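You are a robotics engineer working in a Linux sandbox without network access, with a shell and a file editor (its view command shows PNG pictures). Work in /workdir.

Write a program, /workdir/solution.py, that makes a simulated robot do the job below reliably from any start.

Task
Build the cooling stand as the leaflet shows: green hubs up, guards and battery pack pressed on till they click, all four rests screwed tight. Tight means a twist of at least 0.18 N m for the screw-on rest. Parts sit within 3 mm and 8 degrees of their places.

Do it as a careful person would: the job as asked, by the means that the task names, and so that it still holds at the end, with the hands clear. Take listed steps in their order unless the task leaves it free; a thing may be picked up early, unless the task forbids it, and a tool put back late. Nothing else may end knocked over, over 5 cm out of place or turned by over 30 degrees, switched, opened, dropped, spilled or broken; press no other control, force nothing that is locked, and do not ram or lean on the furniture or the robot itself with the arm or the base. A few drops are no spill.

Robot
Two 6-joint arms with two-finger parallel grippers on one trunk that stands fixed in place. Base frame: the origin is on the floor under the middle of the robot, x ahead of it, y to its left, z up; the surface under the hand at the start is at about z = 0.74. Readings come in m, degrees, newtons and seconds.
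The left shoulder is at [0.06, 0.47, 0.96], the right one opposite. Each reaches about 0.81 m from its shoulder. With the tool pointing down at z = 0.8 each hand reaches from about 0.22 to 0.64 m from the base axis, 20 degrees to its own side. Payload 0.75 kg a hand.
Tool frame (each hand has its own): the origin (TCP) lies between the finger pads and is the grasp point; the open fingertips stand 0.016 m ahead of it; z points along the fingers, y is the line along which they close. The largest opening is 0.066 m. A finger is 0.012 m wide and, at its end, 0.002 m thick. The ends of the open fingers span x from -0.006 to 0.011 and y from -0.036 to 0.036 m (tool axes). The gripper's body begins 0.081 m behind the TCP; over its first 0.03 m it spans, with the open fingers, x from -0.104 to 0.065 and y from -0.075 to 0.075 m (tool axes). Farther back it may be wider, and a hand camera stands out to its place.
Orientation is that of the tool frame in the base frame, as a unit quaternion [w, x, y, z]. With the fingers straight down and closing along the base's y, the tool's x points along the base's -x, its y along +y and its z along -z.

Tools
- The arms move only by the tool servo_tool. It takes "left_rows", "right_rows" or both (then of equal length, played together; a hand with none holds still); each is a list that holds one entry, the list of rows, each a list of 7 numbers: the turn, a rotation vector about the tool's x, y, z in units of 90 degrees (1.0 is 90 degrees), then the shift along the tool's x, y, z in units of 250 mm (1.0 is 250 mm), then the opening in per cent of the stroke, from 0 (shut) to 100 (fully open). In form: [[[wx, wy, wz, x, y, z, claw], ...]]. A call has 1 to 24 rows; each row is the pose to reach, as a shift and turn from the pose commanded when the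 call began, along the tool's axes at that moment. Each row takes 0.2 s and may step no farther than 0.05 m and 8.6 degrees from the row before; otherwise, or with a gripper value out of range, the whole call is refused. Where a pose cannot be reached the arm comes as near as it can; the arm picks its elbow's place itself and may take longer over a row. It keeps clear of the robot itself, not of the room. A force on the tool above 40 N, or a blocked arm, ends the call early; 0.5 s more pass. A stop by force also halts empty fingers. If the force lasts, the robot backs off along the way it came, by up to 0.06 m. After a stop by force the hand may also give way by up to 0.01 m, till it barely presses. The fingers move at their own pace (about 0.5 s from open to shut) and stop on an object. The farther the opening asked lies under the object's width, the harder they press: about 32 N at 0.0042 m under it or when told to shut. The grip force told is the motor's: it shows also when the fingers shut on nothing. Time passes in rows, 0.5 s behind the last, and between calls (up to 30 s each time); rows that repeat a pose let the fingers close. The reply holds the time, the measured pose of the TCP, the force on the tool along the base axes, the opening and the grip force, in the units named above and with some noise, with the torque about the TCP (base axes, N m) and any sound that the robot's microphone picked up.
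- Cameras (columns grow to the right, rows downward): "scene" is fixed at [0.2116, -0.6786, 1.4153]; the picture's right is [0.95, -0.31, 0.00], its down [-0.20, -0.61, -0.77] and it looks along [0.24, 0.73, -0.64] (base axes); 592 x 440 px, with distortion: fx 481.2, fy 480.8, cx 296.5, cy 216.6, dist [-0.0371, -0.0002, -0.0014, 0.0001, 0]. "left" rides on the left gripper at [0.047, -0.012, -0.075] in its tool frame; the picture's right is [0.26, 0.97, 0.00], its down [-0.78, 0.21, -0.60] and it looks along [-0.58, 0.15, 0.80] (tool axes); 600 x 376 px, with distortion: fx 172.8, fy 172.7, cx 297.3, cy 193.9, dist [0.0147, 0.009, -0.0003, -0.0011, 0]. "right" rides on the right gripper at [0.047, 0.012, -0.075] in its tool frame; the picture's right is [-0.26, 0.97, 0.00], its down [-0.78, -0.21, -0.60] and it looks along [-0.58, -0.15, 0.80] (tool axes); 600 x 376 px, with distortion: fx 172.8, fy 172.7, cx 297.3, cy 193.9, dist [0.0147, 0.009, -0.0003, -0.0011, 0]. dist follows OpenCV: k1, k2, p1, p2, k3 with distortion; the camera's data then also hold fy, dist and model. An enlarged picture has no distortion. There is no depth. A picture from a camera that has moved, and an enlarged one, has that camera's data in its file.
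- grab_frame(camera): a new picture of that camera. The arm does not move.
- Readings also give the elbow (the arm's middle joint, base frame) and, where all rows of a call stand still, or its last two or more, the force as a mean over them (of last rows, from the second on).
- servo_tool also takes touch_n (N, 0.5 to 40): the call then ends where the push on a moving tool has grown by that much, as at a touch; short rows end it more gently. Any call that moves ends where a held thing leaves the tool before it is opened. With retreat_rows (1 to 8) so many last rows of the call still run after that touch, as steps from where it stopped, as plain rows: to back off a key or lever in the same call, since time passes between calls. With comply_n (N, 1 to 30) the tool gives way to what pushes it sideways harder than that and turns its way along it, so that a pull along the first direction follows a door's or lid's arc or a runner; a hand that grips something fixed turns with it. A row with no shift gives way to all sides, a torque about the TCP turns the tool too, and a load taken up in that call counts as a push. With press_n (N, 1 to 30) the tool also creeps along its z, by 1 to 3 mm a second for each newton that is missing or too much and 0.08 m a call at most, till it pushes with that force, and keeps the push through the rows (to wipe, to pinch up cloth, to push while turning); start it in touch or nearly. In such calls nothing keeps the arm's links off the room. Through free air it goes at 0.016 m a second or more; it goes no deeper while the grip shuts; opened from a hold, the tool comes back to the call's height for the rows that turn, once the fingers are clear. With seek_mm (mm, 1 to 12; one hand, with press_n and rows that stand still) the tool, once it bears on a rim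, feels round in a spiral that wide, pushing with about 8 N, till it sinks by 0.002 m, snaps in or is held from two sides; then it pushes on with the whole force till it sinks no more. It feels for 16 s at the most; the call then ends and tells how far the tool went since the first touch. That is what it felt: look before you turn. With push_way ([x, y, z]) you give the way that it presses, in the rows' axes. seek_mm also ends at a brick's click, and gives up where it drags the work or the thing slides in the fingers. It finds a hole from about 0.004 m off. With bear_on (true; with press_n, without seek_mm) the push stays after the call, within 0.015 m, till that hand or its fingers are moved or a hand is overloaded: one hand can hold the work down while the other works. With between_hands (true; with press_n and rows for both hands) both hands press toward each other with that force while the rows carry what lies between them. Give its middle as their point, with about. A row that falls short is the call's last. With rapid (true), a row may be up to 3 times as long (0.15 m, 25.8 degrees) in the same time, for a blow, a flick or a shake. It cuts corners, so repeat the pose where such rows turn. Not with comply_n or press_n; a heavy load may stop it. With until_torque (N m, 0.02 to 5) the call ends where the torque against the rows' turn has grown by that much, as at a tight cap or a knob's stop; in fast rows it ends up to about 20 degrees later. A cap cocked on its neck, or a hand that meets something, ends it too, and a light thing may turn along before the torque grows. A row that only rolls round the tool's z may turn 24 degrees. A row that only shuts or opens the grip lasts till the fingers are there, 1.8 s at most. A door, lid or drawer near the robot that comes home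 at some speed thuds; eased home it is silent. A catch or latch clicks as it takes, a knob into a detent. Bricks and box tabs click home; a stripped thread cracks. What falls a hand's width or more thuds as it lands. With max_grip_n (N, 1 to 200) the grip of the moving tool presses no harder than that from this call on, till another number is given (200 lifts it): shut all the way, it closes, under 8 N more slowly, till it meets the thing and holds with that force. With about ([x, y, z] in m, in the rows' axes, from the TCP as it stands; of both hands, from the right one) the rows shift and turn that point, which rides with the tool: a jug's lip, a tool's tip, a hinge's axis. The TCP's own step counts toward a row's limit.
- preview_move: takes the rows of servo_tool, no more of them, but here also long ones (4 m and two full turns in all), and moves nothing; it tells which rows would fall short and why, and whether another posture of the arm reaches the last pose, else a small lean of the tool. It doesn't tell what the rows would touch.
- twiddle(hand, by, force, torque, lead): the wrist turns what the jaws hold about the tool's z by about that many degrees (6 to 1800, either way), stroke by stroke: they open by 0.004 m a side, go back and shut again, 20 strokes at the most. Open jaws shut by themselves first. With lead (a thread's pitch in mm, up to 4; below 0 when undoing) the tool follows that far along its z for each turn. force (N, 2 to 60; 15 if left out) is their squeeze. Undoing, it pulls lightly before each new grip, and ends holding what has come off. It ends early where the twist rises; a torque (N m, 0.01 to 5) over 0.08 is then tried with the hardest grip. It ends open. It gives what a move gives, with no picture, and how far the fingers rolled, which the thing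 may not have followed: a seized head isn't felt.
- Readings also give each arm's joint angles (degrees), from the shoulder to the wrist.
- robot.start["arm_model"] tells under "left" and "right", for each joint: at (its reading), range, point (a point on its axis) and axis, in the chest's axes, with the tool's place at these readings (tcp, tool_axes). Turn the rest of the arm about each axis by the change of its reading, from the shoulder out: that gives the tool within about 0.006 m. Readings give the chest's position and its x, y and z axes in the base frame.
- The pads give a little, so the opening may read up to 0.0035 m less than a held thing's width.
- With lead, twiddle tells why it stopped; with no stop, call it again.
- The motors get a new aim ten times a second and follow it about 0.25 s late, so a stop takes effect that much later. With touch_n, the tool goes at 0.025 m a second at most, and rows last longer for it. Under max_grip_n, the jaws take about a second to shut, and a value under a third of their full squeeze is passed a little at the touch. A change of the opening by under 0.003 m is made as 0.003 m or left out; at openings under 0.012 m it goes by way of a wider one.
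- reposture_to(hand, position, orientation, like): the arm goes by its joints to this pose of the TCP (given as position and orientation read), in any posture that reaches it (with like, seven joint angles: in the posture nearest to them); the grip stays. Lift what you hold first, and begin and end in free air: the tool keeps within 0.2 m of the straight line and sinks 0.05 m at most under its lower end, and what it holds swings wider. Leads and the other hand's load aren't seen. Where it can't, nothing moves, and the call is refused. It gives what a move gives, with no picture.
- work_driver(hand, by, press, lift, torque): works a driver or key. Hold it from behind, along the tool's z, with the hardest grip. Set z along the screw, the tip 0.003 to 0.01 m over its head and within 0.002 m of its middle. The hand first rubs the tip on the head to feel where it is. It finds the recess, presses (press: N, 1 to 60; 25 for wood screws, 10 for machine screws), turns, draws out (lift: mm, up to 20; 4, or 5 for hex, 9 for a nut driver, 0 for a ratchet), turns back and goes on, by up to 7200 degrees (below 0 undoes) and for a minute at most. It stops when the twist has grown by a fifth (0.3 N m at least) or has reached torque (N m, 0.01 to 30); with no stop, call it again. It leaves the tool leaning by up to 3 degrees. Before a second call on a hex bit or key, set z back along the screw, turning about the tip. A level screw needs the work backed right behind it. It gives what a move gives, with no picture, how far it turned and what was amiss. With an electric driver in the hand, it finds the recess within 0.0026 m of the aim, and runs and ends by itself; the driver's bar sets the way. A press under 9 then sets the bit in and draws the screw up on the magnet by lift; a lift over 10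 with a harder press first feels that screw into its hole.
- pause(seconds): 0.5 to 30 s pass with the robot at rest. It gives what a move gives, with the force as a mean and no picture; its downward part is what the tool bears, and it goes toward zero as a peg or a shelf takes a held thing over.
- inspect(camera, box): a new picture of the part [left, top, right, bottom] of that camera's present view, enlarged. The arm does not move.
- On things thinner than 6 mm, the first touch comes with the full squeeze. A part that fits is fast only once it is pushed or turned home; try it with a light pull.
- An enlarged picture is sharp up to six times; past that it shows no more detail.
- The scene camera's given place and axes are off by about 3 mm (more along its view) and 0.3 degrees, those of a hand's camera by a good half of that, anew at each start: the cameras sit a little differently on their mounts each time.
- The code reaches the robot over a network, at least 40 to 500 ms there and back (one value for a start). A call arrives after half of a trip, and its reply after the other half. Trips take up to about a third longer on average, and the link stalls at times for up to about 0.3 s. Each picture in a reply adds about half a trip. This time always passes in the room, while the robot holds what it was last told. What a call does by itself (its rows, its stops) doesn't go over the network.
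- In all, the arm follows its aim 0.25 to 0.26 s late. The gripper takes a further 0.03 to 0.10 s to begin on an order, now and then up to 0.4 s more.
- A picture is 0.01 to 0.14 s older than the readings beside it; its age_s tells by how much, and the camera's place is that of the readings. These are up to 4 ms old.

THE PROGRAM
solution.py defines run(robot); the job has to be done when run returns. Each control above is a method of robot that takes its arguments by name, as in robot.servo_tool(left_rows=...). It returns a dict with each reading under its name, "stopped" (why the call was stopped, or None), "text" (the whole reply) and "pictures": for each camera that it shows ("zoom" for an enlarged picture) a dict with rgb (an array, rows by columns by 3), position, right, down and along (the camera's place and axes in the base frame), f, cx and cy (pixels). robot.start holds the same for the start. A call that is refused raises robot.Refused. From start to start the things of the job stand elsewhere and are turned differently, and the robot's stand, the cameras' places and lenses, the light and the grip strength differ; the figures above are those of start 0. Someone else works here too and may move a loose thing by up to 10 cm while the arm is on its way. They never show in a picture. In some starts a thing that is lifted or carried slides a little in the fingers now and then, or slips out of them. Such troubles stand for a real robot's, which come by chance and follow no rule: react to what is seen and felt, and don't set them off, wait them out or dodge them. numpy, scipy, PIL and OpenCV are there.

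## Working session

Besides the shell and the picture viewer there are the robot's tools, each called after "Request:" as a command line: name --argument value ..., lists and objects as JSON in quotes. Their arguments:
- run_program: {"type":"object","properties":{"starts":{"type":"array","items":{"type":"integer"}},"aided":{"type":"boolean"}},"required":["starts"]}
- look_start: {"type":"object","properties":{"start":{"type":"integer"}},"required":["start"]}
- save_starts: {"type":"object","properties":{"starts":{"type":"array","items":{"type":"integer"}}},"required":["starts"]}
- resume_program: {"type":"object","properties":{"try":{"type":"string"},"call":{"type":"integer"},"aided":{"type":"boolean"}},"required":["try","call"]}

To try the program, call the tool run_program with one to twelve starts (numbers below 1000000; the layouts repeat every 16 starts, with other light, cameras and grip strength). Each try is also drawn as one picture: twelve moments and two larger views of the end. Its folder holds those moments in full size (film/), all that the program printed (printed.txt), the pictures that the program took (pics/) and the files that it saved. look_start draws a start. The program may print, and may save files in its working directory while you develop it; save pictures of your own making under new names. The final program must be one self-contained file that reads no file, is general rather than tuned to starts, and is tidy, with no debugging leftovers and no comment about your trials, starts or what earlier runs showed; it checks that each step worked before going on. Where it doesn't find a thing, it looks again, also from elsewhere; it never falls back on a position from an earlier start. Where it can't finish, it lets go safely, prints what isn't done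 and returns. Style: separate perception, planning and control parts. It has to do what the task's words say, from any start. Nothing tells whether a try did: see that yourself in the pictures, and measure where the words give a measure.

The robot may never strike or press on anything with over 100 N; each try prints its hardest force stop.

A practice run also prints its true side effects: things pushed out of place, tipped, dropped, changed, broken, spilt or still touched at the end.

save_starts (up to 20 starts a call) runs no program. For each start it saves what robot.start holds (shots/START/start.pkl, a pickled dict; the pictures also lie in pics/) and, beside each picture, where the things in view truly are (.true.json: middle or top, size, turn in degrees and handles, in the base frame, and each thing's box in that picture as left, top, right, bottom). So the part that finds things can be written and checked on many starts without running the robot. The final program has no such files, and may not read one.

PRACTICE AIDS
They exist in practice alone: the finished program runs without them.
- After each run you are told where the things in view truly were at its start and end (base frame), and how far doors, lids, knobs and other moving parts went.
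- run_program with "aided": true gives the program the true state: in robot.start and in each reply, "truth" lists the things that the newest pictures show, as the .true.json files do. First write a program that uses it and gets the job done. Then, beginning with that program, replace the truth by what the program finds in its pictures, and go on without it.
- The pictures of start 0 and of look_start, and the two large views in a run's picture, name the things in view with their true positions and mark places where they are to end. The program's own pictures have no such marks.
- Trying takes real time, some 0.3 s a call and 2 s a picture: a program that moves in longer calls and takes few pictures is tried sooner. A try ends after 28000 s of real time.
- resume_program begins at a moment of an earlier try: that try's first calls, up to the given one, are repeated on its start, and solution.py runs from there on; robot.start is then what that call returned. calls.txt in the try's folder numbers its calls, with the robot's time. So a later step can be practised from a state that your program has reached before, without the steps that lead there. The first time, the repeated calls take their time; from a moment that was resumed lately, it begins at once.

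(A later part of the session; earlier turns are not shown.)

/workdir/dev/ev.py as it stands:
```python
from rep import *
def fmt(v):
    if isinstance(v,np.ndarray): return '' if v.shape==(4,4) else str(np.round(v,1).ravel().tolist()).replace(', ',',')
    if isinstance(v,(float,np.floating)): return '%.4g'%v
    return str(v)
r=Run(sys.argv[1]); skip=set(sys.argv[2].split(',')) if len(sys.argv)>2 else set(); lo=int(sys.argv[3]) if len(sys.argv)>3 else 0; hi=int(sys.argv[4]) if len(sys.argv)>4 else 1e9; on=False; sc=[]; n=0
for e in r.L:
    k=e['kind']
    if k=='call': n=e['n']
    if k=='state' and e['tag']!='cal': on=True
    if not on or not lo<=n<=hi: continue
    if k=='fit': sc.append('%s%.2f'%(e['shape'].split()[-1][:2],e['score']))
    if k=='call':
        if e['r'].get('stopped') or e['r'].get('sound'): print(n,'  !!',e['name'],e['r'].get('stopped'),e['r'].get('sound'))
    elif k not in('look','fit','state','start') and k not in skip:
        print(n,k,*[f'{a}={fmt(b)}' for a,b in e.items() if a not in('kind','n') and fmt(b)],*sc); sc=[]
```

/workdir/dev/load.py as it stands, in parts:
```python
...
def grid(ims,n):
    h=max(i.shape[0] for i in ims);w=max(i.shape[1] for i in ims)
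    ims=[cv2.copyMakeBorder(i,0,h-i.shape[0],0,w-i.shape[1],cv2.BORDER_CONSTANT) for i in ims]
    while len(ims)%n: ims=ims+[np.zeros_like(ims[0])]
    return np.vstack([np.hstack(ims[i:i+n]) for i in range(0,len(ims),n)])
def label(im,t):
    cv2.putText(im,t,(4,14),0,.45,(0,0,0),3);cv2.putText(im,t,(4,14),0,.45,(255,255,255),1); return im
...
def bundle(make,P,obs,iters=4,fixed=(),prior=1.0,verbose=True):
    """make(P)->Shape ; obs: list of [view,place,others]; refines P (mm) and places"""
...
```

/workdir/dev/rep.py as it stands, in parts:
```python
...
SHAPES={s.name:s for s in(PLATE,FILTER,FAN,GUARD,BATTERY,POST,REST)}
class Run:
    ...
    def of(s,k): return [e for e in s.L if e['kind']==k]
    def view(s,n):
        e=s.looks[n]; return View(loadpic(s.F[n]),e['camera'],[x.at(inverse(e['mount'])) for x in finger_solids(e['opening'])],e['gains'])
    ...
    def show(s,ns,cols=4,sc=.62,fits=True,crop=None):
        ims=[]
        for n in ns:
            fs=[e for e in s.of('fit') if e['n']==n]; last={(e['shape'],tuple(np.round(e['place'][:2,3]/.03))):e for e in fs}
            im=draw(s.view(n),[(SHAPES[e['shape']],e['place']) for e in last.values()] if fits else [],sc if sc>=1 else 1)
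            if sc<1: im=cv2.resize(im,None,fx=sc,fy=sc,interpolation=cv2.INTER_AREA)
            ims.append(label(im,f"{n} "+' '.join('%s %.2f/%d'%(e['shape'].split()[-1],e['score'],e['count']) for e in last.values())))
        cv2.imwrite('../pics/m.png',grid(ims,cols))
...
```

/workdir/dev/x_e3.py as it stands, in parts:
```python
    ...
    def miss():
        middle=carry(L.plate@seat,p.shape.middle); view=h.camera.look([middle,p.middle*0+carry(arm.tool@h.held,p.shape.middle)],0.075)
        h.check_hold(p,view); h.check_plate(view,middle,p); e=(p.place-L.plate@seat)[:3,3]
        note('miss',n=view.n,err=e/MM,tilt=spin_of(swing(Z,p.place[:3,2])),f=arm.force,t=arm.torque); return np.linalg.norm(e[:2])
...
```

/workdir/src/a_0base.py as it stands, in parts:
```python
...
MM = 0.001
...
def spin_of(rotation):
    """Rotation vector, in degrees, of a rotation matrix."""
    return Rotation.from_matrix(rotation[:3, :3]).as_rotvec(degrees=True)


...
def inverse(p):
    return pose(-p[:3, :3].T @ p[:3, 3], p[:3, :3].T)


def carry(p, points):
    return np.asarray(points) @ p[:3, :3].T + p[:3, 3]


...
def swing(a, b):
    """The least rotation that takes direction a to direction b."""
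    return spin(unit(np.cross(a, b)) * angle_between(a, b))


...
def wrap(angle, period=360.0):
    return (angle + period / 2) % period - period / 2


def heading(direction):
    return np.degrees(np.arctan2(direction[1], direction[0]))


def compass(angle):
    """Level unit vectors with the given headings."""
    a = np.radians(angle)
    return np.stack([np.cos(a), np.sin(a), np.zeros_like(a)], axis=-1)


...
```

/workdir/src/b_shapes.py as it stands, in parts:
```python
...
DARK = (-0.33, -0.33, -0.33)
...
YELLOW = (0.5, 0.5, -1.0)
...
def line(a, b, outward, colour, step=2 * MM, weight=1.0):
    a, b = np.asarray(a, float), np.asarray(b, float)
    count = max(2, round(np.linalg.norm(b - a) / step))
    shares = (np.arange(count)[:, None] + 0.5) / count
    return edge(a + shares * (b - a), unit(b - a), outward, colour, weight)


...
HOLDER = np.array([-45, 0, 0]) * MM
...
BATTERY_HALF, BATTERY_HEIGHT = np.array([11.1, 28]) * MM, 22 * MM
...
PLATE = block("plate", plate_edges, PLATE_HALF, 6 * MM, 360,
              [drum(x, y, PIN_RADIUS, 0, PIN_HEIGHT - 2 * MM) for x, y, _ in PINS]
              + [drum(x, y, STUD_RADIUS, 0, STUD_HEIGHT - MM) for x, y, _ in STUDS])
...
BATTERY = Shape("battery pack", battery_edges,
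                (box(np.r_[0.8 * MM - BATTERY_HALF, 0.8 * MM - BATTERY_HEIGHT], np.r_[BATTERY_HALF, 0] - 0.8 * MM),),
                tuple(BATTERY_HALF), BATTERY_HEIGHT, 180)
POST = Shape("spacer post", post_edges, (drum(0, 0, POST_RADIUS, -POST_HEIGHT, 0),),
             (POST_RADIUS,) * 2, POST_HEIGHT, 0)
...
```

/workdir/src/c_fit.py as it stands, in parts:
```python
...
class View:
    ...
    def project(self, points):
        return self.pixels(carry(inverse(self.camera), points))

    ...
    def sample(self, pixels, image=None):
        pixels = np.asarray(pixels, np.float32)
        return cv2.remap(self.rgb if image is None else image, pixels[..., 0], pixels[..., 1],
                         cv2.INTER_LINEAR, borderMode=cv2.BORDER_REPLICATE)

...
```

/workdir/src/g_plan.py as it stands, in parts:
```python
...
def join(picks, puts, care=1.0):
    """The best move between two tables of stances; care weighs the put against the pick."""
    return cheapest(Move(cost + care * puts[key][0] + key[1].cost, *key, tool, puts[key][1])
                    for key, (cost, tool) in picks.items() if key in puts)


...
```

View /workdir/pics/m.png

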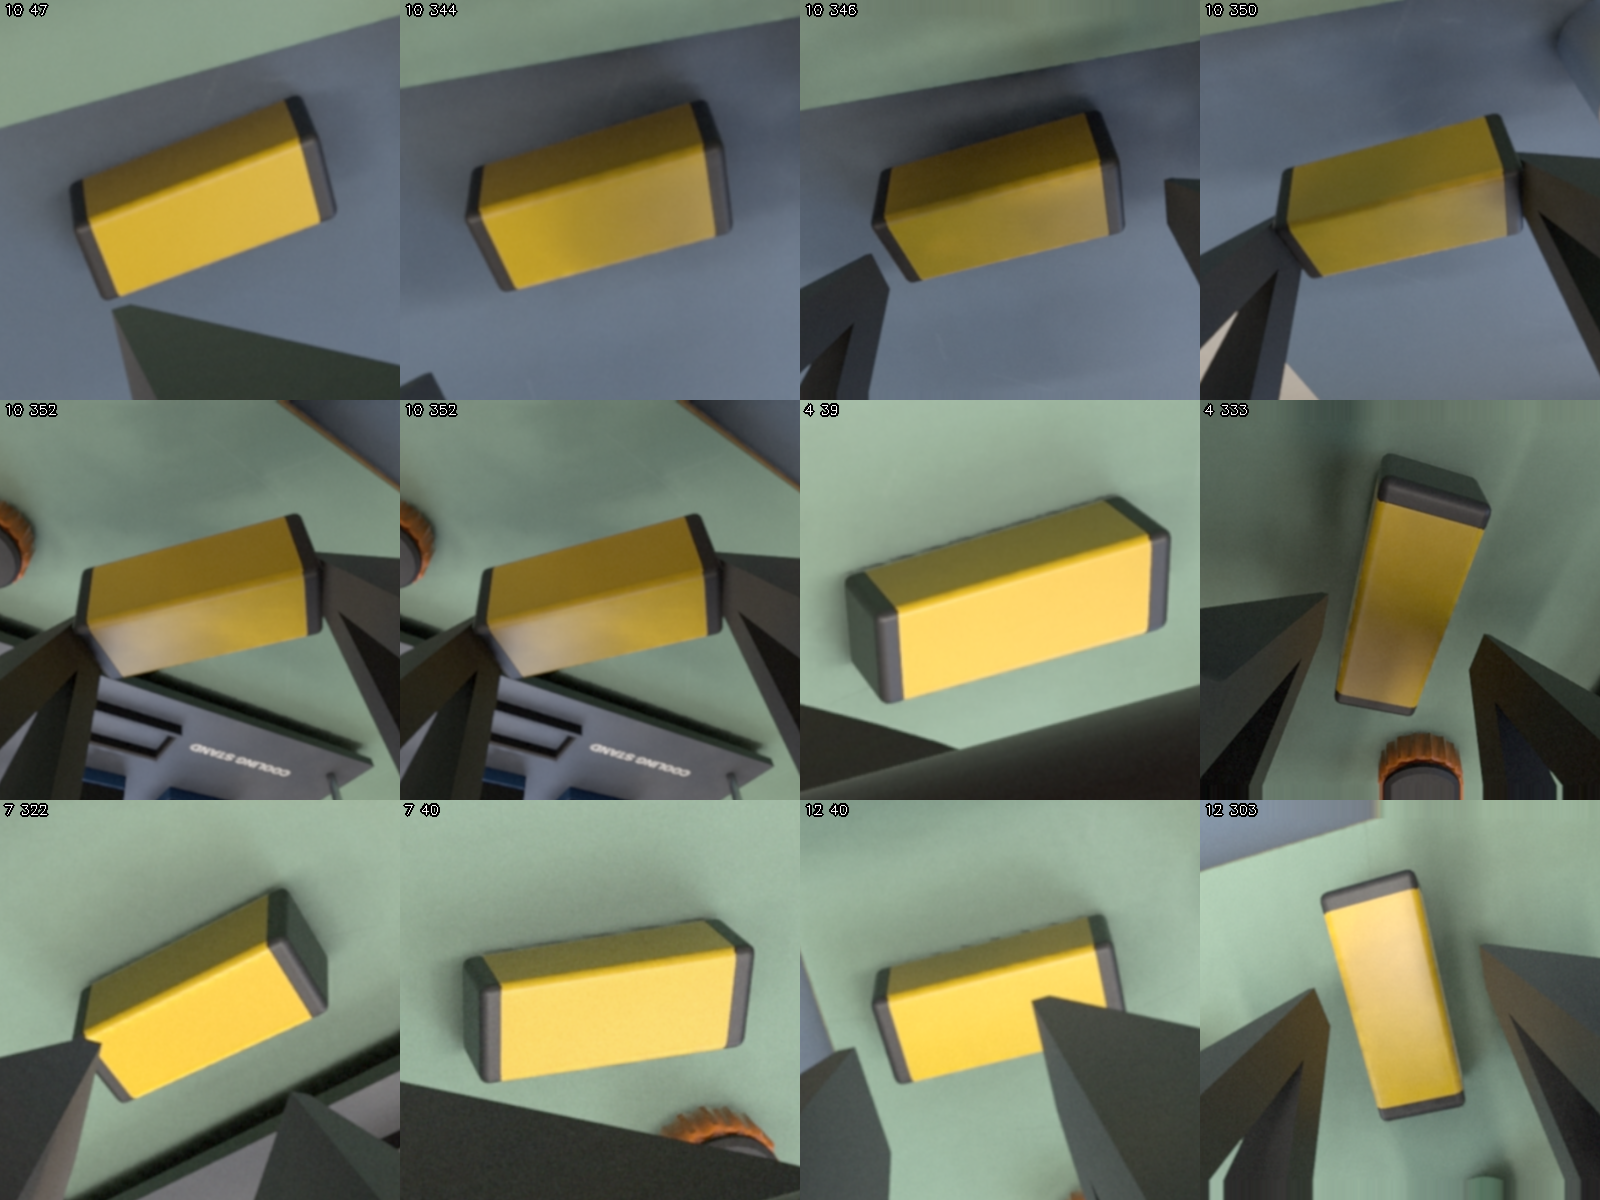

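```bash
cd /workdir/dev; python3 ev.py 027_start8 x 345 415 | cut -c1-170 | head -44;  python3 ev.py 027_start1 x 360 440 | cut -c1-170 | head -14; python3 -c "
from rep import *
ims=[]
for run,lo,hi in (('027_start8',368,390),('027_start1',376,392)):
    r=Run(run); ns=[n for n in r.looks if lo<n<hi]; r.show(ns[:6:2],3,1); ims.append(cv2.imread('../pics/m.png'))
cv2.imwrite('../pics/m.png',np.vstack(ims))"
```

```text
348 miss err=[-0.1,2.6,24.7,-0.4,2.5,25.0] tilt=[0.5,0.0,0.0] f=[-2.8,2.1,1.5] pa0.84 pa0.67 pa0.67 pa0.67 pl0.82
350 miss err=[-0.9,1.0,7.4,-1.2,0.9,7.9] tilt=[0.6,0.2,0.0] f=[-3.3,2.6,1.5] pa0.67 pa0.67 pa0.67 pl0.78
352 miss err=[-1.4,0.1,6.7,-1.4,0.1,6.8] tilt=[0.2,-0.1,0.0] f=[13.7,-11.4,-4.1] pa0.65 pa0.66 pa0.66 pl0.78
354 miss err=[-2.4,2.3,7.4,-2.2,2.3,8.3] tilt=[1.1,0.5,0.0] f=[-6.2,5.3,-0.3] pa0.70 pa0.74 pa0.70 pl0.79
356 miss err=[-0.8,-0.2,7.2,-0.9,-0.2,7.0] tilt=[-0.5,0.5,0.0] f=[5.7,-5.6,-3.9] pa0.66 pa0.66 pa0.66 pl0.78
358 miss err=[-0.2,0.6,7.9,-0.2,0.6,7.9] tilt=[0.1,-0.1,0.0] f=[1.1,-1.4,-5.2] pa0.66 pa0.67 pa0.69 pl0.79
360 miss err=[0.4,-0.1,6.7,0.2,-0.1,6.3] tilt=[-0.3,-0.5,0.0] f=[1.4,0.3,13.8] pa0.65 pa0.65 pa0.67 pl0.79
360 probe below=-0.09665
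362 miss err=[-0.2,6.0,14.3,-1.2,5.4,16.8] tilt=[5.0,-2.4,0.0] f=[-9.7,8.5,0.3] pa0.66 pa0.82 pa0.81 pl0.78
364 miss err=[3.5,-2.1,13.5,4.8,-1.4,13.3] tilt=[-0.4,0.3,0.0] f=[2.2,-1.0,7.1] pa0.63 pa0.74 pa0.64 pl0.68
366 miss err=[4.5,-4.7,10.7,3.7,-5.2,7.2] tilt=[-4.4,-1.1,0.0] f=[13.4,-11.5,-3.9] pa0.55 pa0.73 pa0.72 pl0.70
368 miss err=[1.7,0.5,13.2,1.5,0.4,13.2] tilt=[-0.0,0.0,0.0] f=[-10.5,9.6,0.9] pa0.68 pa0.76 pa0.78 pl0.73
370 miss err=[0.7,0.3,9.7,0.5,0.2,9.8] tilt=[0.1,0.3,0.0] f=[3.0,-3.4,1.5] pa0.71 pl0.72
372 miss err=[1.2,-0.6,6.3,1.1,-0.6,6.3] tilt=[-0.2,0.5,0.0] f=[-1.0,2.3,11.5] pa0.70 pl0.70
372 probe below=0.08546
374 miss err=[2.8,-0.8,13.2,2.8,-0.8,12.8] tilt=[-0.3,-0.4,0.0] f=[14.2,-11.7,-4.0] pa0.68 pa0.65 pa0.65 pl0.71
376 miss err=[2.4,-0.4,12.1,2.3,-0.5,11.9] tilt=[-0.3,-0.3,0.0] f=[1.4,-0.1,0.2] pa0.67 pa0.65 pa0.66 pl0.70
378 miss err=[0.6,1.2,8.2,0.6,1.3,8.3] tilt=[0.0,0.0,0.0] f=[5.2,-3.4,0.6] pa0.68 pa0.65 pa0.65 pl0.69
380 miss err=[0.5,1.1,11.0,0.4,1.0,11.2] tilt=[0.2,0.2,0.0] f=[2.2,-0.7,-5.2] pa0.68 pa0.65 pa0.66 pl0.71
382 miss err=[0.5,-0.2,10.5,0.6,-0.2,10.5] tilt=[0.0,-0.1,0.0] f=[4.4,-4.7,0.2] pa0.67 pa0.67 pa0.64 pl0.71
384 miss err=[0.7,-0.8,6.5,0.9,-0.7,6.1] tilt=[-0.3,-0.5,0.0] f=[-3.4,3.6,11.1] pa0.67 pa0.68 pa0.69 pl0.69
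384 probe below=0.1023
386 miss err=[0.2,0.3,8.1,0.2,0.3,8.1] tilt=[0.1,-0.2,0.0] f=[-0.9,0.2,-4.2] pa0.68 pa0.66 pa0.67 pl0.70
388 miss err=[0.7,5.2,11.0,-0.5,4.4,13.3] tilt=[4.6,-2.3,0.0] f=[-0.8,1.6,10.9] pa0.68 pa0.78 pa0.78 pl0.79
388 probe below=-5.748
390 miss err=[0.1,-1.7,13.6,-0.5,-2.0,14.5] tilt=[1.0,0.4,0.0] f=[-1.5,0.4,5.7] pa0.69 pa0.70 pa0.70 pl0.75
392 miss err=[2.9,-1.1,15.1,3.1,-1.0,14.6] tilt=[-0.4,-0.7,0.0] f=[12.9,-11.2,-3.4] pa0.61 pa0.76 pa0.64 pl0.70
394 miss err=[3.5,-8.5,11.4,4.6,-8.1,8.0] tilt=[-5.2,0.8,0.0] f=[0.7,0.1,4.3] pa0.60 pa0.78 pa0.78 pl0.69
396 miss err=[3.1,-1.1,15.4,3.1,-1.2,15.0] tilt=[-0.4,-0.6,0.0] f=[4.5,-4.3,-4.0] pa0.68 pa0.68 pa0.64 pl0.69
398 miss err=[-0.7,0.1,8.6,-0.7,0.1,8.4] tilt=[-0.3,-0.0,0.0] f=[-6.4,6.0,-0.5] pa0.65 pa0.66 pa0.66 pl0.79
400 miss err=[0.2,0.1,5.4,0.2,0.1,4.9] tilt=[-0.6,-0.3,0.0] f=[-4.0,4.8,8.3] pa0.67 pa0.65 pa0.66 pl0.71
400 probe below=1.275
402 miss err=[2.0,0.5,11.9,2.2,0.6,11.8] tilt=[0.0,-0.2,0.0] f=[-9.1,9.1,-0.2] pa0.64 pa0.64 pa0.64 pl0.69
404 miss err=[1.2,0.1,10.3,1.2,0.1,10.2] tilt=[-0.2,0.0,0.0] f=[7.3,-5.4,0.1] pa0.64 pa0.64 pa0.64 pl0.70
406 miss err=[1.7,2.4,8.4,1.5,2.3,8.7] tilt=[0.4,-0.1,0.0] f=[1.6,-1.5,-1.2] pa0.65 pa0.69 pa0.65 pl0.70
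408 miss err=[1.8,-0.6,12.3,1.9,-0.5,11.9] tilt=[-0.3,-0.4,0.0] f=[10.8,-7.8,-4.3] pa0.65 pa0.65 pa0.65 pl0.70
410 miss err=[-1.0,6.2,14.2,-1.5,5.8,17.0] tilt=[4.0,-0.2,0.0] f=[2.7,-1.7,1.0] pa0.64 pa0.80 pa0.79 pl0.79
412 miss err=[-0.2,4.0,8.2,-0.9,3.6,10.0] tilt=[2.9,-0.5,0.0] f=[-1.8,2.6,16.1] pa0.77 pl0.79
412 probe below=-2.689
412 setback why=the battery pack would not go on
360 picked opening=0.0208 err=[-1.4,0.5,-0.9]
365 miss err=[-0.0,-1.3,20.4,-0.7,-1.7,20.7] tilt=[-0.8,0.6,0.0] f=[3.0,1.4,2.6] pa0.76 pa0.61 pa0.67 pa0.67 pl0.72
367 miss err=[1.0,-6.3,7.4,0.1,-2.1,26.3] tilt=[-28.2,0.7,0.0] f=[2.3,1.8,2.6] pa0.61 pa0.82 pa0.74 pl0.64
370 miss err=[-0.5,4.3,19.4,-0.3,4.4,19.9] tilt=[-0.7,0.1,0.0] f=[-4.1,-3.8,11.0] pa0.62 pa0.51 pa0.51 pl0.50 pl0.49
372 miss err=[-0.3,4.1,20.7,-0.1,4.2,20.3] tilt=[0.6,-0.0,0.0] f=[0.2,0.2,9.7] pa0.62 pa0.46 pa0.47 pl0.51 pl0.50
374 miss err=[-0.4,5.5,21.1,-0.3,5.5,20.2] tilt=[1.4,-0.1,0.0] f=[-6.6,-5.1,13.1] pa0.62 pa0.68 pa0.68 pl0.51 pl0.50
376 miss err=[-0.3,5.2,21.2,-0.2,5.3,20.3] tilt=[1.4,-0.1,0.0] f=[2.4,2.2,10.6] pa0.68 pa0.68 pa0.68 pl0.50 pl0.51
378 miss err=[-0.1,14.5,23.9,0.2,14.8,20.2] tilt=[5.3,-0.2,0.0] f=[-10.9,-6.9,16.9] pa0.61 pa0.48 pa0.48 pl0.49 pl0.51
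378 probe below=-15.63
380 miss err=[-0.4,4.2,20.3,-0.2,4.3,20.0] tilt=[0.9,-0.9,0.0] f=[9.1,8.9,-3.6] pa0.68 pa0.53 pa0.40 pl0.53 pl0.53
382 miss err=[-0.2,4.3,22.4,-0.0,4.4,21.7] tilt=[1.6,-1.1,0.0] f=[-8.6,-4.8,8.2] pa0.69 pa0.49 pa0.47 pl0.52 pl0.52
384 miss err=[0.0,4.8,21.7,0.1,4.9,21.4] tilt=[0.7,-0.7,0.0] f=[-10.9,-9.0,11.4] pa0.68 pa0.56 pa0.37 pl0.52 pl0.52
386 miss err=[-0.2,5.1,21.8,-0.1,5.1,21.5] tilt=[1.1,-1.0,0.0] f=[3.3,4.0,7.1] pa0.68 pa0.51 pa0.47 pl0.55 pl0.55
388 miss err=[-0.8,5.0,21.5,-0.4,5.2,21.1] tilt=[0.8,-0.5,0.0] f=[-8.3,-4.8,8.5] pa0.62 pa0.52 pa0.49 pl0.50 pl0.51
```

View /workdir/pics/m.png

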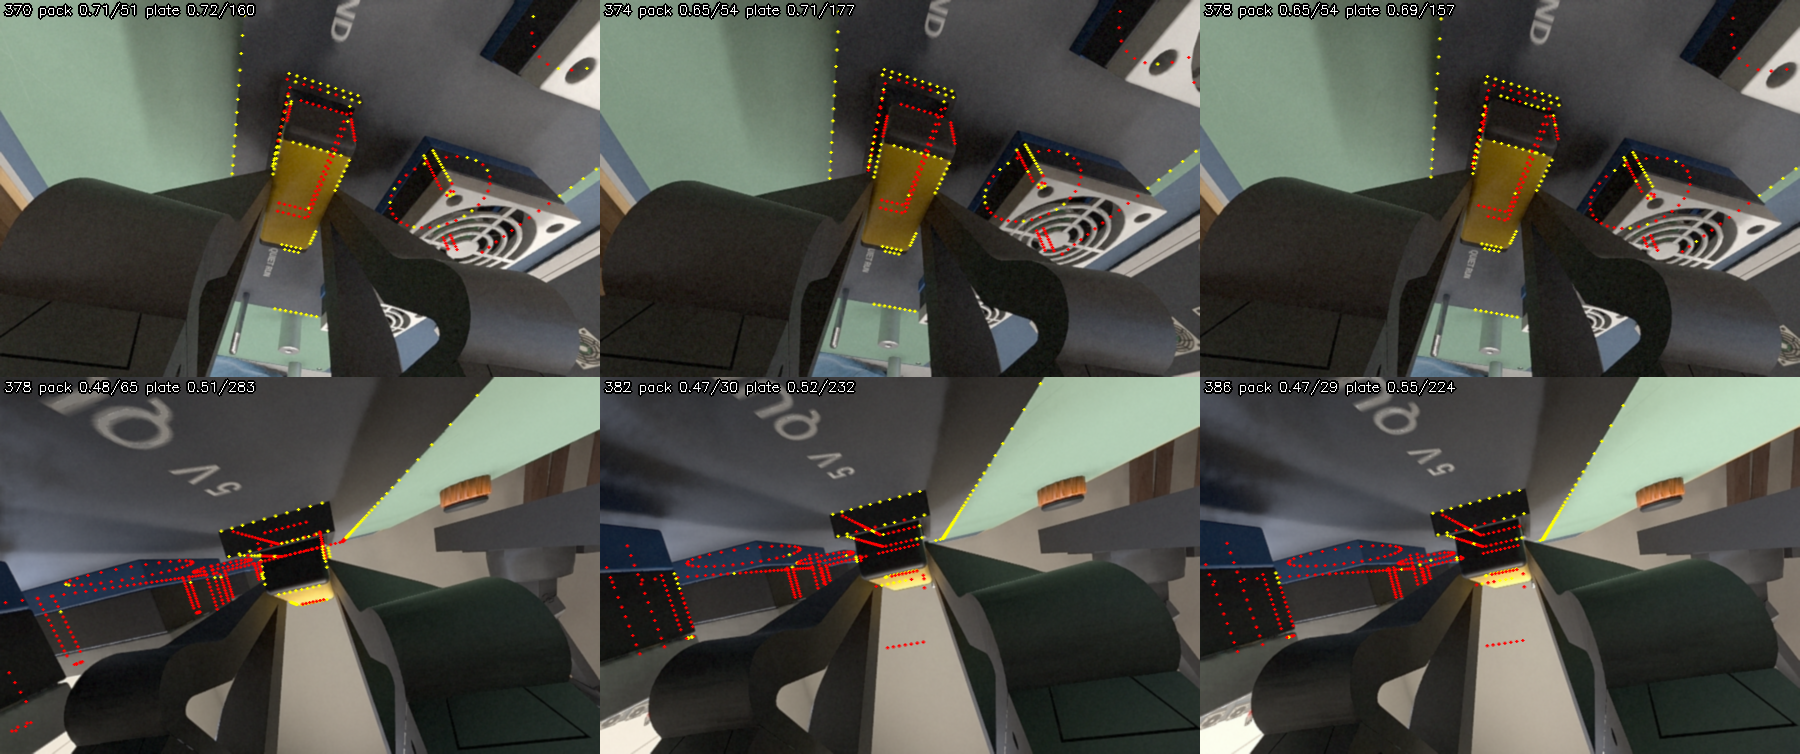

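```bash
cd /workdir/dev; cat > inhand.py <<'E'
from rep import *
import collections
stats=collections.defaultdict(list)
for d in sorted(glob.glob('../runs/'+sys.argv[1])):
    r=Run(os.path.basename(d)); shape=None; prev=None; n=0; cur=None; held=False; out=[]; miss=None; last={}
    for e in r.L:
        if e['kind']=='call': n=e['n']
        if e['kind']=='plan': shape=e['shape']; held=False
        if e['kind']=='picked': held=True; prev=None; k=0
        if e['kind']=='setback': held=False
        if e['kind']=='miss': miss=e
        if e['kind']=='probe':
            stats[shape].append((e['below']>2,*miss['err'].mean(0)[:2],os.path.basename(d)[9:]))
    # in-hand history from first fit of every look made while holding
    held=False; hist=[]
    for e in r.L:
        if e['kind']=='plan': shape=e['shape']; held=False
        if e['kind']=='picked': held=True; hist.append([])
        if e['kind'] in('setback','press'): held=False
        if e['kind']=='fit' and held and e['shape']==shape and e['fn']=='search_shape' and e['args'][0]==(2,2,1 if shape==POST.name else 2,3):
            hist[-1].append((e['n'],shape,e['score'],inverse(r.looks[e['n']]['tool'])@e['place']))
    for h in hist:
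        for a,b in zip(h,h[1:]):
            S=SHAPES[a[1]]; dv=(carry(b[3],S.middle)-carry(a[3],S.middle))/MM; da=spin_of(b[3]@inverse(a[3]))
            if a[1]!=BATTERY.name and (np.linalg.norm(dv)>1.5 or abs(da[1])>3 or b[2]<.6): out.append('%d%s %.2f>%.2f %s %.0f'%(b[0],a[1].split()[-1][:3],a[2],b[2],dv.round().astype(int),da[1]))
    print(os.path.basename(d)[9:],' | '.join(out[:9]))
for s,v in stats.items():
    ok=np.array([x[1:3] for x in v if x[0]]); print(s,len(ok),'in; mean',ok.mean(0),'sd',ok.std(0),'fails',len(v)-len(ok),collections.Counter(x[3] for x in v if not x[0]))
E
python3 inhand.py '02[67]_*'
```

```text
2 458pos 0.65>0.60 [0 0 0] -0 | 493res 0.78>0.59 [0 0 0] -0
1 237fan 0.94>0.67 [-2  0  4] 1 | 611pos 0.84>0.51 [0 0 0] -0
10 145fil 0.90>0.89 [2 0 3] 2 | 210fan 0.88>0.88 [ 0  0 10] -1
11 189fan 0.91>0.77 [-2  0  5] 0 | 289gua 0.72>0.68 [0 0 3] -1
12 121fil 0.94>0.96 [1 0 3] 0
13 185fan 0.87>0.78 [0 0 4] 0 | 208fan 0.89>0.78 [0 0 3] 1 | 210fan 0.78>0.82 [-2  0  4] -0 | 235gua 0.87>0.90 [0 0 4] 0 | 437pos 0.87>0.59 [0 0 0] 0 | 471res 0.67>0.53 [0 0 0] -0 | 473res 0.53>0.55 [0 0 0] -0 | 475res 0.55>0.58 [0 0 0] 0 | 477res 0.58>0.57 [0 0 0] -0
15 
4 386pos 0.83>0.49 [ 1  0 -1] -0
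5 390pos 0.75>0.42 [ 1  0 -1] -0 | 443pos 0.90>0.37 [1 0 1] -0 | 484res 0.62>0.46 [0 0 0] -0 | 486res 0.46>0.50 [0 0 0] -0
6 219fan 0.87>0.88 [0 0 6] 2
7 
8 189fan 0.80>0.85 [-1  0  3] -1 | 308gua 0.92>0.96 [-2  0  3] -1
9 353gua 0.89>0.94 [-1  0  2] -0 | 485pos 0.94>0.59 [0 0 0] 0
dust filter 38 in; mean [-0.08 -0.03] sd [0.33 0.25] fails 5 Counter({'6': 3, '4': 2})
fan 36 in; mean [-0.02  0.07] sd [0.41 0.36] fails 0 Counter()
finger guard 36 in; mean [ 0.52 -0.13] sd [0.14 0.33] fails 10 Counter({'9': 6, '1': 2, '10': 1, '6': 1})
battery pack 18 in; mean [ 0.3  -0.01] sd [0.54 0.88] fails 29 Counter({'8': 16, '1': 11, '10': 2})
spacer post 36 in; mean [ 0.3  -0.05] sd [0.8  0.57] fails 0 Counter()
screw-on rest 20 in; mean [0.5  0.11] sd [0.72 0.58] fails 0 Counter()
```

```bash
cd /workdir/dev; cat > bat1.py <<'E'
from rep import *
import load
def make(P):
    half,end,sleeve,ro,H,ce=[P[k]*MM for k in('half','end','sleeve','ro','H','ce')]
    def edges(eye):
        outward = compass(np.arange(3.75, 360, 7.5))[:, [0, 2, 1]]
        section = (np.sign(outward) * [half - ro, 0, H / 2 - ro] + outward * ro - Z * H / 2)
        front = ((eye - section) * outward).sum(axis=1) > 0
        E = [line(section[i] - Y * (22.5*MM), section[i] + Y * (22.5*MM), outward[i], YELLOW) for i in np.flatnonzero(front != np.roll(front, 1))]
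        for way, normal in itertools.product((Y, -Y), (X, Z, -X, -Z)):
            middle = normal * [half, 0, H / 2] - Z * H / 2
            across = np.cross(normal, Y) * 8*MM
            side_shows, end_shows = (eye - middle) @ normal > 0, eye @ way > end
            if side_shows: E.append(line(middle + way * sleeve - across, middle + way * sleeve + across, way, YELLOW))
            if side_shows != end_shows:
                corner = middle + way * end - (way + normal) * ce
                E.append(line(corner - across, corner + across, normal if end_shows else way, DARK, weight=0.7))
        return np.vstack(E)
    return replace(BATTERY,edges=edges)
for runs in (('027_start10',),('027_start8','027_start4','027_start7','027_start12','027_start9','027_start5','027_start11','027_start6')):
    obs=[]
    for run in runs:
        r=Run(run); fs={e['n']:e for e in r.of('fit') if e['shape']==BATTERY.name and e['score']>.68 and e['count']>75 and e['n'] in r.looks}
        obs+=[[r.view(n),e['place'],()] for n,e in list(fs.items())[:(14 if len(runs)==1 else 6)]]
    print(len(obs)); bundle(make,dict(half=11.1,end=28,sleeve=23.5,ro=2.7,H=22,ce=.65),obs,4,fixed=('end',))
E
python3 bat1.py | grep -v rms; python3 -c "
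from rep import *
r=Run('027_start8'); ims=[]
for n in (346,358,360,372,400,412):
    v=r.view(n); e=[e for e in r.of('fit') if e['n']==n and e['shape']==BATTERY.name][0]; c=v.project(carry(e['place'],BATTERY.middle)); c[1]-=25
    g=np.stack(np.meshgrid(np.linspace(-90,90,540),np.linspace(-100,100,600)),-1)+c
    ims.append(label(np.clip(255*(v.sample(g)[:,:,::-1]/110)**.6,0,255).astype(np.uint8).copy(),str(n)))
cv2.imwrite('../pics/m.png',grid(ims,3))"
```

```text
14Traceback (most recent call last):
  File "/workdir/dev/bat1.py", line 25, in <module>
    print(len(obs)); bundle(make,dict(half=11.1,end=28,sleeve=23.5,ro=2.7,H=22,ce=.65),obs,4,fixed=('end',))
                     ~~~~~~^^^^^^^^^^^^^^^^^^^^^^^^^^^^^^^^^^^^^^^^^^^^^^^^^^^^^^^^^^^^^^^^^^^^^^^^^^^^^^^^^
  File "/workdir/dev/load.py", line 40, in bundle
    v,pl,oth=o; f=fit_shape(v,sh,pl,[.01]*3+[5]*3,5,oth); o[1]=pl=f.place; sc.append(f.score)
                  ~~~~~~~~~^^^^^^^^^^^^^^^^^^^^^^^^^^^^^
  File "/workdir/dev/../src/c_fit.py", line 133, in fit_shape
    scale = np.repeat([*np.multiply(leeway[:2], MM), *np.radians(leeway[2:])], [2, 1, 2, 1])
    return _wrapfunc(a, 'repeat', repeats, axis=axis)
    return _wrapit(obj, method, *args, **kwds)
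    result = getattr(arr, method)(*args, **kwds)
ValueError: operands could not be broadcast together with shape (6,) (4,)
```

View /workdir/pics/m.png

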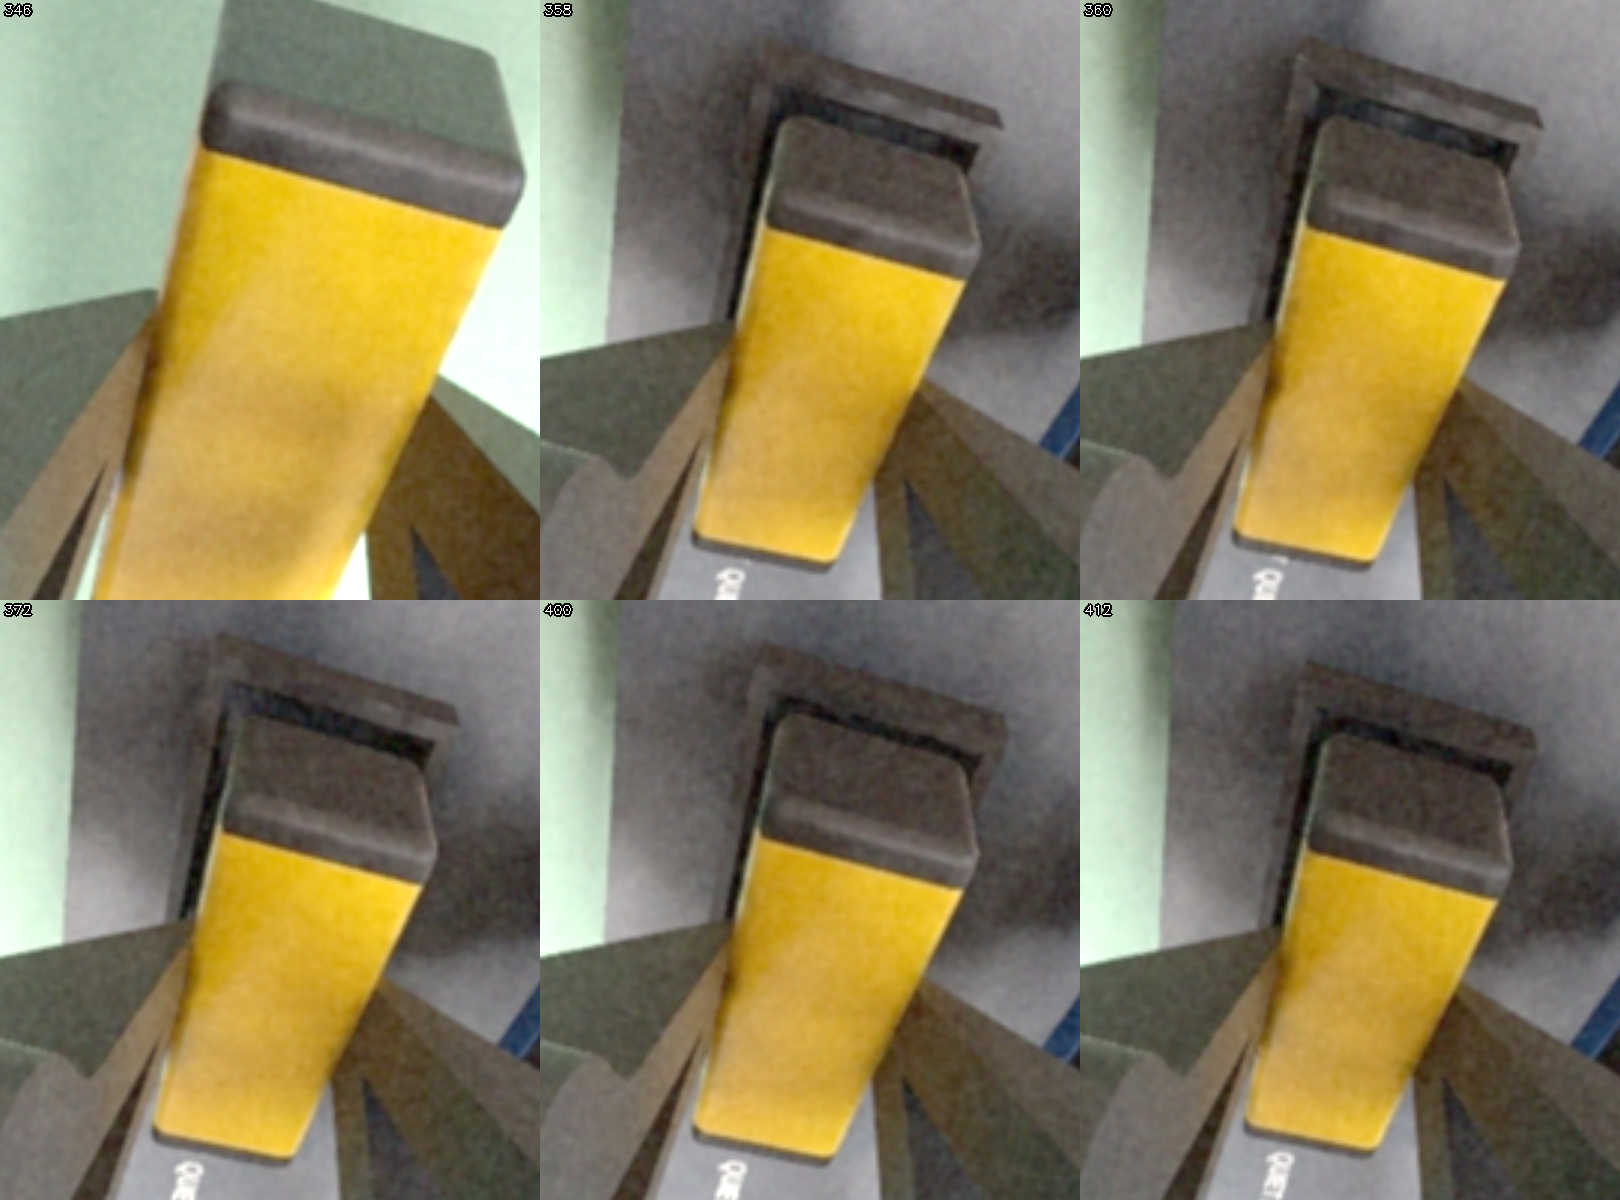

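```bash
cd /workdir/dev; sed -i 's/fit_shape(v,sh,pl,\[.01\]\*3+\[5\]\*3,5,oth)/fit_shape(v,sh,pl,(10,10,5,5),5,oth)/' load.py; python3 bat1.py | grep -v rms; cat > bat2.py <<'E'
from rep import *
for d in sorted(glob.glob('../runs/02[67]_*')):
    r=Run(os.path.basename(d)); on=False; G=None; out=[]; G0=None
    for e in r.L:
        if e['kind']=='plan': on=e['shape']==BATTERY.name and e['final']; G=None; held=False; seen=None
        if not on: continue
        if e['kind']=='call': lastcall=e
        if e['kind']=='picked': held=True
        if e['kind']=='fit' and e['shape']==BATTERY.name and not held: seen=e['place']
        if e['kind']=='fit' and e['shape']==BATTERY.name and held and G is None and e['n'] in r.looks:
            T=r.looks[e['n']]['tool']; G=inverse(T)@e['place']; out.append('[%.2f tilt%s]'%(e['score'],spin_of(swing(Z,e['place'][:3,2]))[:2].round(1)))
        if e['kind']=='fit' and e['shape']==PLATE.name: P=e['place']; n=e['n']
        if e['kind']=='probe':
            B=inverse(P)@r.looks[n]['tool']@G; m=(carry(B,-Z*BATTERY_HEIGHT)-HOLDER)/MM
            out.append('%d:%s y%.1f'%(n,m.round(1),wrap(heading(B[:3,0]),180)))
        if e['kind']=='setback' and len(out)>8: break
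    print(os.path.basename(d)[9:],*out[:9])
E
python3 bat2.py
```

```text
14
half 11.56(0.06), sleeve 23.93(0.07), ro 4.72(0.36), H 23.50(0.36), ce 0.35(0.05)
41
half 11.01(0.03), sleeve 23.92(0.04), ro 1.34(0.17), H 21.72(0.19), ce 0.36(0.03)
2 [0.59 tilt[-0.2 -0.6]] 343:[-0.   1.8 -0.5] y0.5
1 [0.76 tilt[-0.4 -1. ]] 378:[ 0.1 21.3  9. ] y1.7 390:[-0.3 17.8  4.4] y1.9 402:[-0.2 20.6  4.7] y1.9 414:[-0.4 17.6  4.3] y2.4 426:[-0.2 17.6  4. ] y2.9 [0.76 tilt[-0.4 -0. ]] 472:[ 0.3 -0.1  0.7] y-0.3 485:[ 0.4 22.8  9.9] y-0.8
10 [0.66 tilt[-0.3 -1.8]] 373:[0.5 0.6 4. ] y0.6 [0.59 tilt[ 0.5 -0.7]] 409:[1.1 0.2 0.8] y1.0 [0.60 tilt[ 0.2 -0.5]] 445:[ 0.8 -0.3  1.3] y1.2 457:[ 1.5 -0.4  1.6] y0.7 469:[ 1.5 -0.8  0.2] y0.5 [0.62 tilt[-2.3 -2.2]]
11 [0.81 tilt[-0.4  0.1]] 346:[-0.3 -0.   0.4] y-0.1
12 [0.95 tilt[-0.1 -1.4]] 323:[ 0.2 -0.3  3.2] y-0.1
13 [0.91 tilt[0.3 1. ]] 338:[-0.2 -0.1  1.2] y-0.1
15
4 [0.82 tilt[0.7 0.7]] 349:[ 0.2 -0.2  1. ] y0.1
5 [0.83 tilt[-0.3  0.4]] 351:[ 0.2 -0.3  0.4] y0.4
6 [0.65 tilt[-0.8  0.6]] 363:[0.2 1.3 0.3] y0.2
7 [0.83 tilt[0.4 1. ]] 340:[-0.1 -0.1  1.2] y-0.3
8 [0.84 tilt[-0.   0.3]] 360:[ 0.7 -1.5  5.1] y-0.1 372:[ 1.  -1.9  5.5] y-0.5 384:[ 0.8 -2.1  5.4] y-0.8 388:[ 1.5 -2.5  5.7] y-0.4 400:[ 0.2 -1.5  4.2] y-0.6 412:[ 0.7 -1.8  4.6] y-0.6 [0.84 tilt[-0.2  0.4]] 438:[ 0.5 -1.4  4.9] y-0.3
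9 [0.85 tilt[-0.6  0.2]] 440:[-0.1 -0.6  0.4] y-0.1
```

```bash
cd /workdir/dev; python3 ev.py 027_start11 x 386 440 | cut -c1-200 | head -12; python3 ev.py 027_start13 miss 440 800 | cut -c1-150 | grep -v -e turned -e "stroke h" | tail -32; python3 -c "
from rep import *
ims=[]
for run,ns in (('027_start7',[302,307]),('027_start11',[389,391,399,400])):
    r=Run(run); print([n for n in r.looks if ns[0]-8<n<ns[-1]+8]); r.show([n for n in r.looks if ns[0]-1<=n<=ns[-1]+3][:4],4,.75); ims.append(cv2.imread('../pics/m.png'))
cv2.imwrite('../pics/m.png',np.vstack(ims))"
```

```text
386 plan shape=spacer post side=left final=True cost=0.4261 at=[390.0,-32.4,771.0] lean=10 q=[-28.3,52.2,56.6,-0.3,61.1,1.4]
395 picked opening=0.021 err=[0.6,-0.8,1.0] po0.80 po0.74
396   !! servo_tool stopped in row 8 (left hand): the held thing left the tool; the commanded pose is now the measured one None
396 setback why=stopped in row 8 (left hand): the held thing left the tool; the commanded pose is now the measured one
420 plan shape=spacer post side=right final=False cost=8.369 at=[455.5,-319.1,771.0] lean=0 q=[53.2,52.3,59.1,0.0,68.5,-6.8] po0.38 po0.16 po0.27 re0.88 po0.88 po0.52 po0.72 po0.45 po0.43 po0.80
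427 picked opening=0.021 err=[0.3,0.4,-0.1] po0.75 po0.79
434 plan shape=spacer post side=left final=True cost=0.3196 at=[392.9,-20.7,787.8] lean=10 q=[-28.3,52.2,56.6,-0.3,61.1,1.4] po0.78 po0.73
437 setback why=the spacer post is not where it was po0.17
440 plan shape=spacer post side=left final=True cost=0.0006393 at=[369.8,7.3,771.0] lean=0 q=[-32.6,29.6,99.4,0.0,51.0,-2.5]
447 picked opening=0.0207 err=[-0.0,0.6,-2.5] po0.79 po0.76
455 probe below=8.361 po0.53 po0.60 po0.58 po0.93 pl0.79 po0.94 pl0.83 po0.94 pl0.86
459 seated shape=spacer post score=0.83 count=53.2 off=[0.5,-0.1,0.3] pl0.86 po0.83
459 plan shape=screw-on rest side=right final=True cost=3.242 at=[337.2,-32.7,760.5] lean=20 q=[42.3,56.1,46.0,1.1,57.9,-3.1]
467 picked opening=0.0287 err=[1.2,-0.1,0.6] re0.86 re0.79
483 probe below=3.107 re0.67 re0.66 re0.65 re0.53 re0.56 re0.56 pl0.81 re0.55 re0.55 re0.56 pl0.82 re0.58 re0.58 re0.57 pl0.79 re0.57 re0.57 re0.56 pl
487 seated shape=screw-on rest score=0.09655 count=62.5 off=[0.3,0.0,5.7] pl0.92 re0.10
487 setback why=it does not sit in its place
541 plan shape=screw-on rest side=right final=True cost=3.26 at=[498.9,-252.6,760.5] lean=25 q=[42.2,52.0,55.4,1.6,47.6,-3.7] re0.07 re0.38 re0.27 re0
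548 picked opening=0.0289 err=[0.6,1.5,0.4] re0.85 re0.76
558 probe below=2.135 re0.79 re0.53 re0.53 re0.54 pl0.76 re0.51 re0.56 re0.58 pl0.76 re0.53 re0.52 re0.55 pl0.77 re0.53 re0.53 re0.52 pl0.74
562 seated shape=screw-on rest score=0.09472 count=63 off=[-0.3,-0.3,4.2] pl0.87 re0.09
562 setback why=it does not sit in its place
615 plan shape=screw-on rest side=right final=True cost=3.254 at=[305.4,17.7,760.5] lean=25 q=[42.2,52.0,55.4,1.6,47.6,-3.6] re0.09 re0.21 re0.43 re0.
624 picked opening=0.0289 err=[1.5,-1.0,-0.2] re0.84 re0.76
632 probe below=4.868 re0.80 re0.51 re0.53 re0.51 pl0.76 re0.49 re0.52 re0.54 pl0.75 re0.53 re0.53 re0.55 pl0.75
636 seated shape=screw-on rest score=0.6628 count=63 off=[0.4,-0.2,5.3] pl0.86 re0.66
636 strokeplan side=right length=115 lean=35
732 tighten tw=[5.6,-4.9] op=0.0291
740 tighten tw=[-4.1,6.6] op=0.0283
748 tighten tw=[3.1,4.6] op=0.0287
765 tighten tw=[19.7,2.1,-5.9,18.1,16.2,21.9,14.4,18.8,14.4] op=0.0291
779 tighten tw=[25.1,14.0,1.8,1.5,20.0,15.2,11.7,17.5,10.5] op=0.0289
793 tighten tw=[28.8,17.2,7.1,4.1,-13.0,8.0,25.3,27.7] op=0.0285
793 tight twist=0.277
795 plan shape=screw-on rest side=left final=True cost=5.076 at=[369.7,-133.9,760.5] lean=30 q=[-37.2,52.5,56.6,28.1,83.3,62.7]
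[295, 299, 301, 307, 312, 313, 314]
[383, 389, 391, 401, 402, 404, 405, 406]
```

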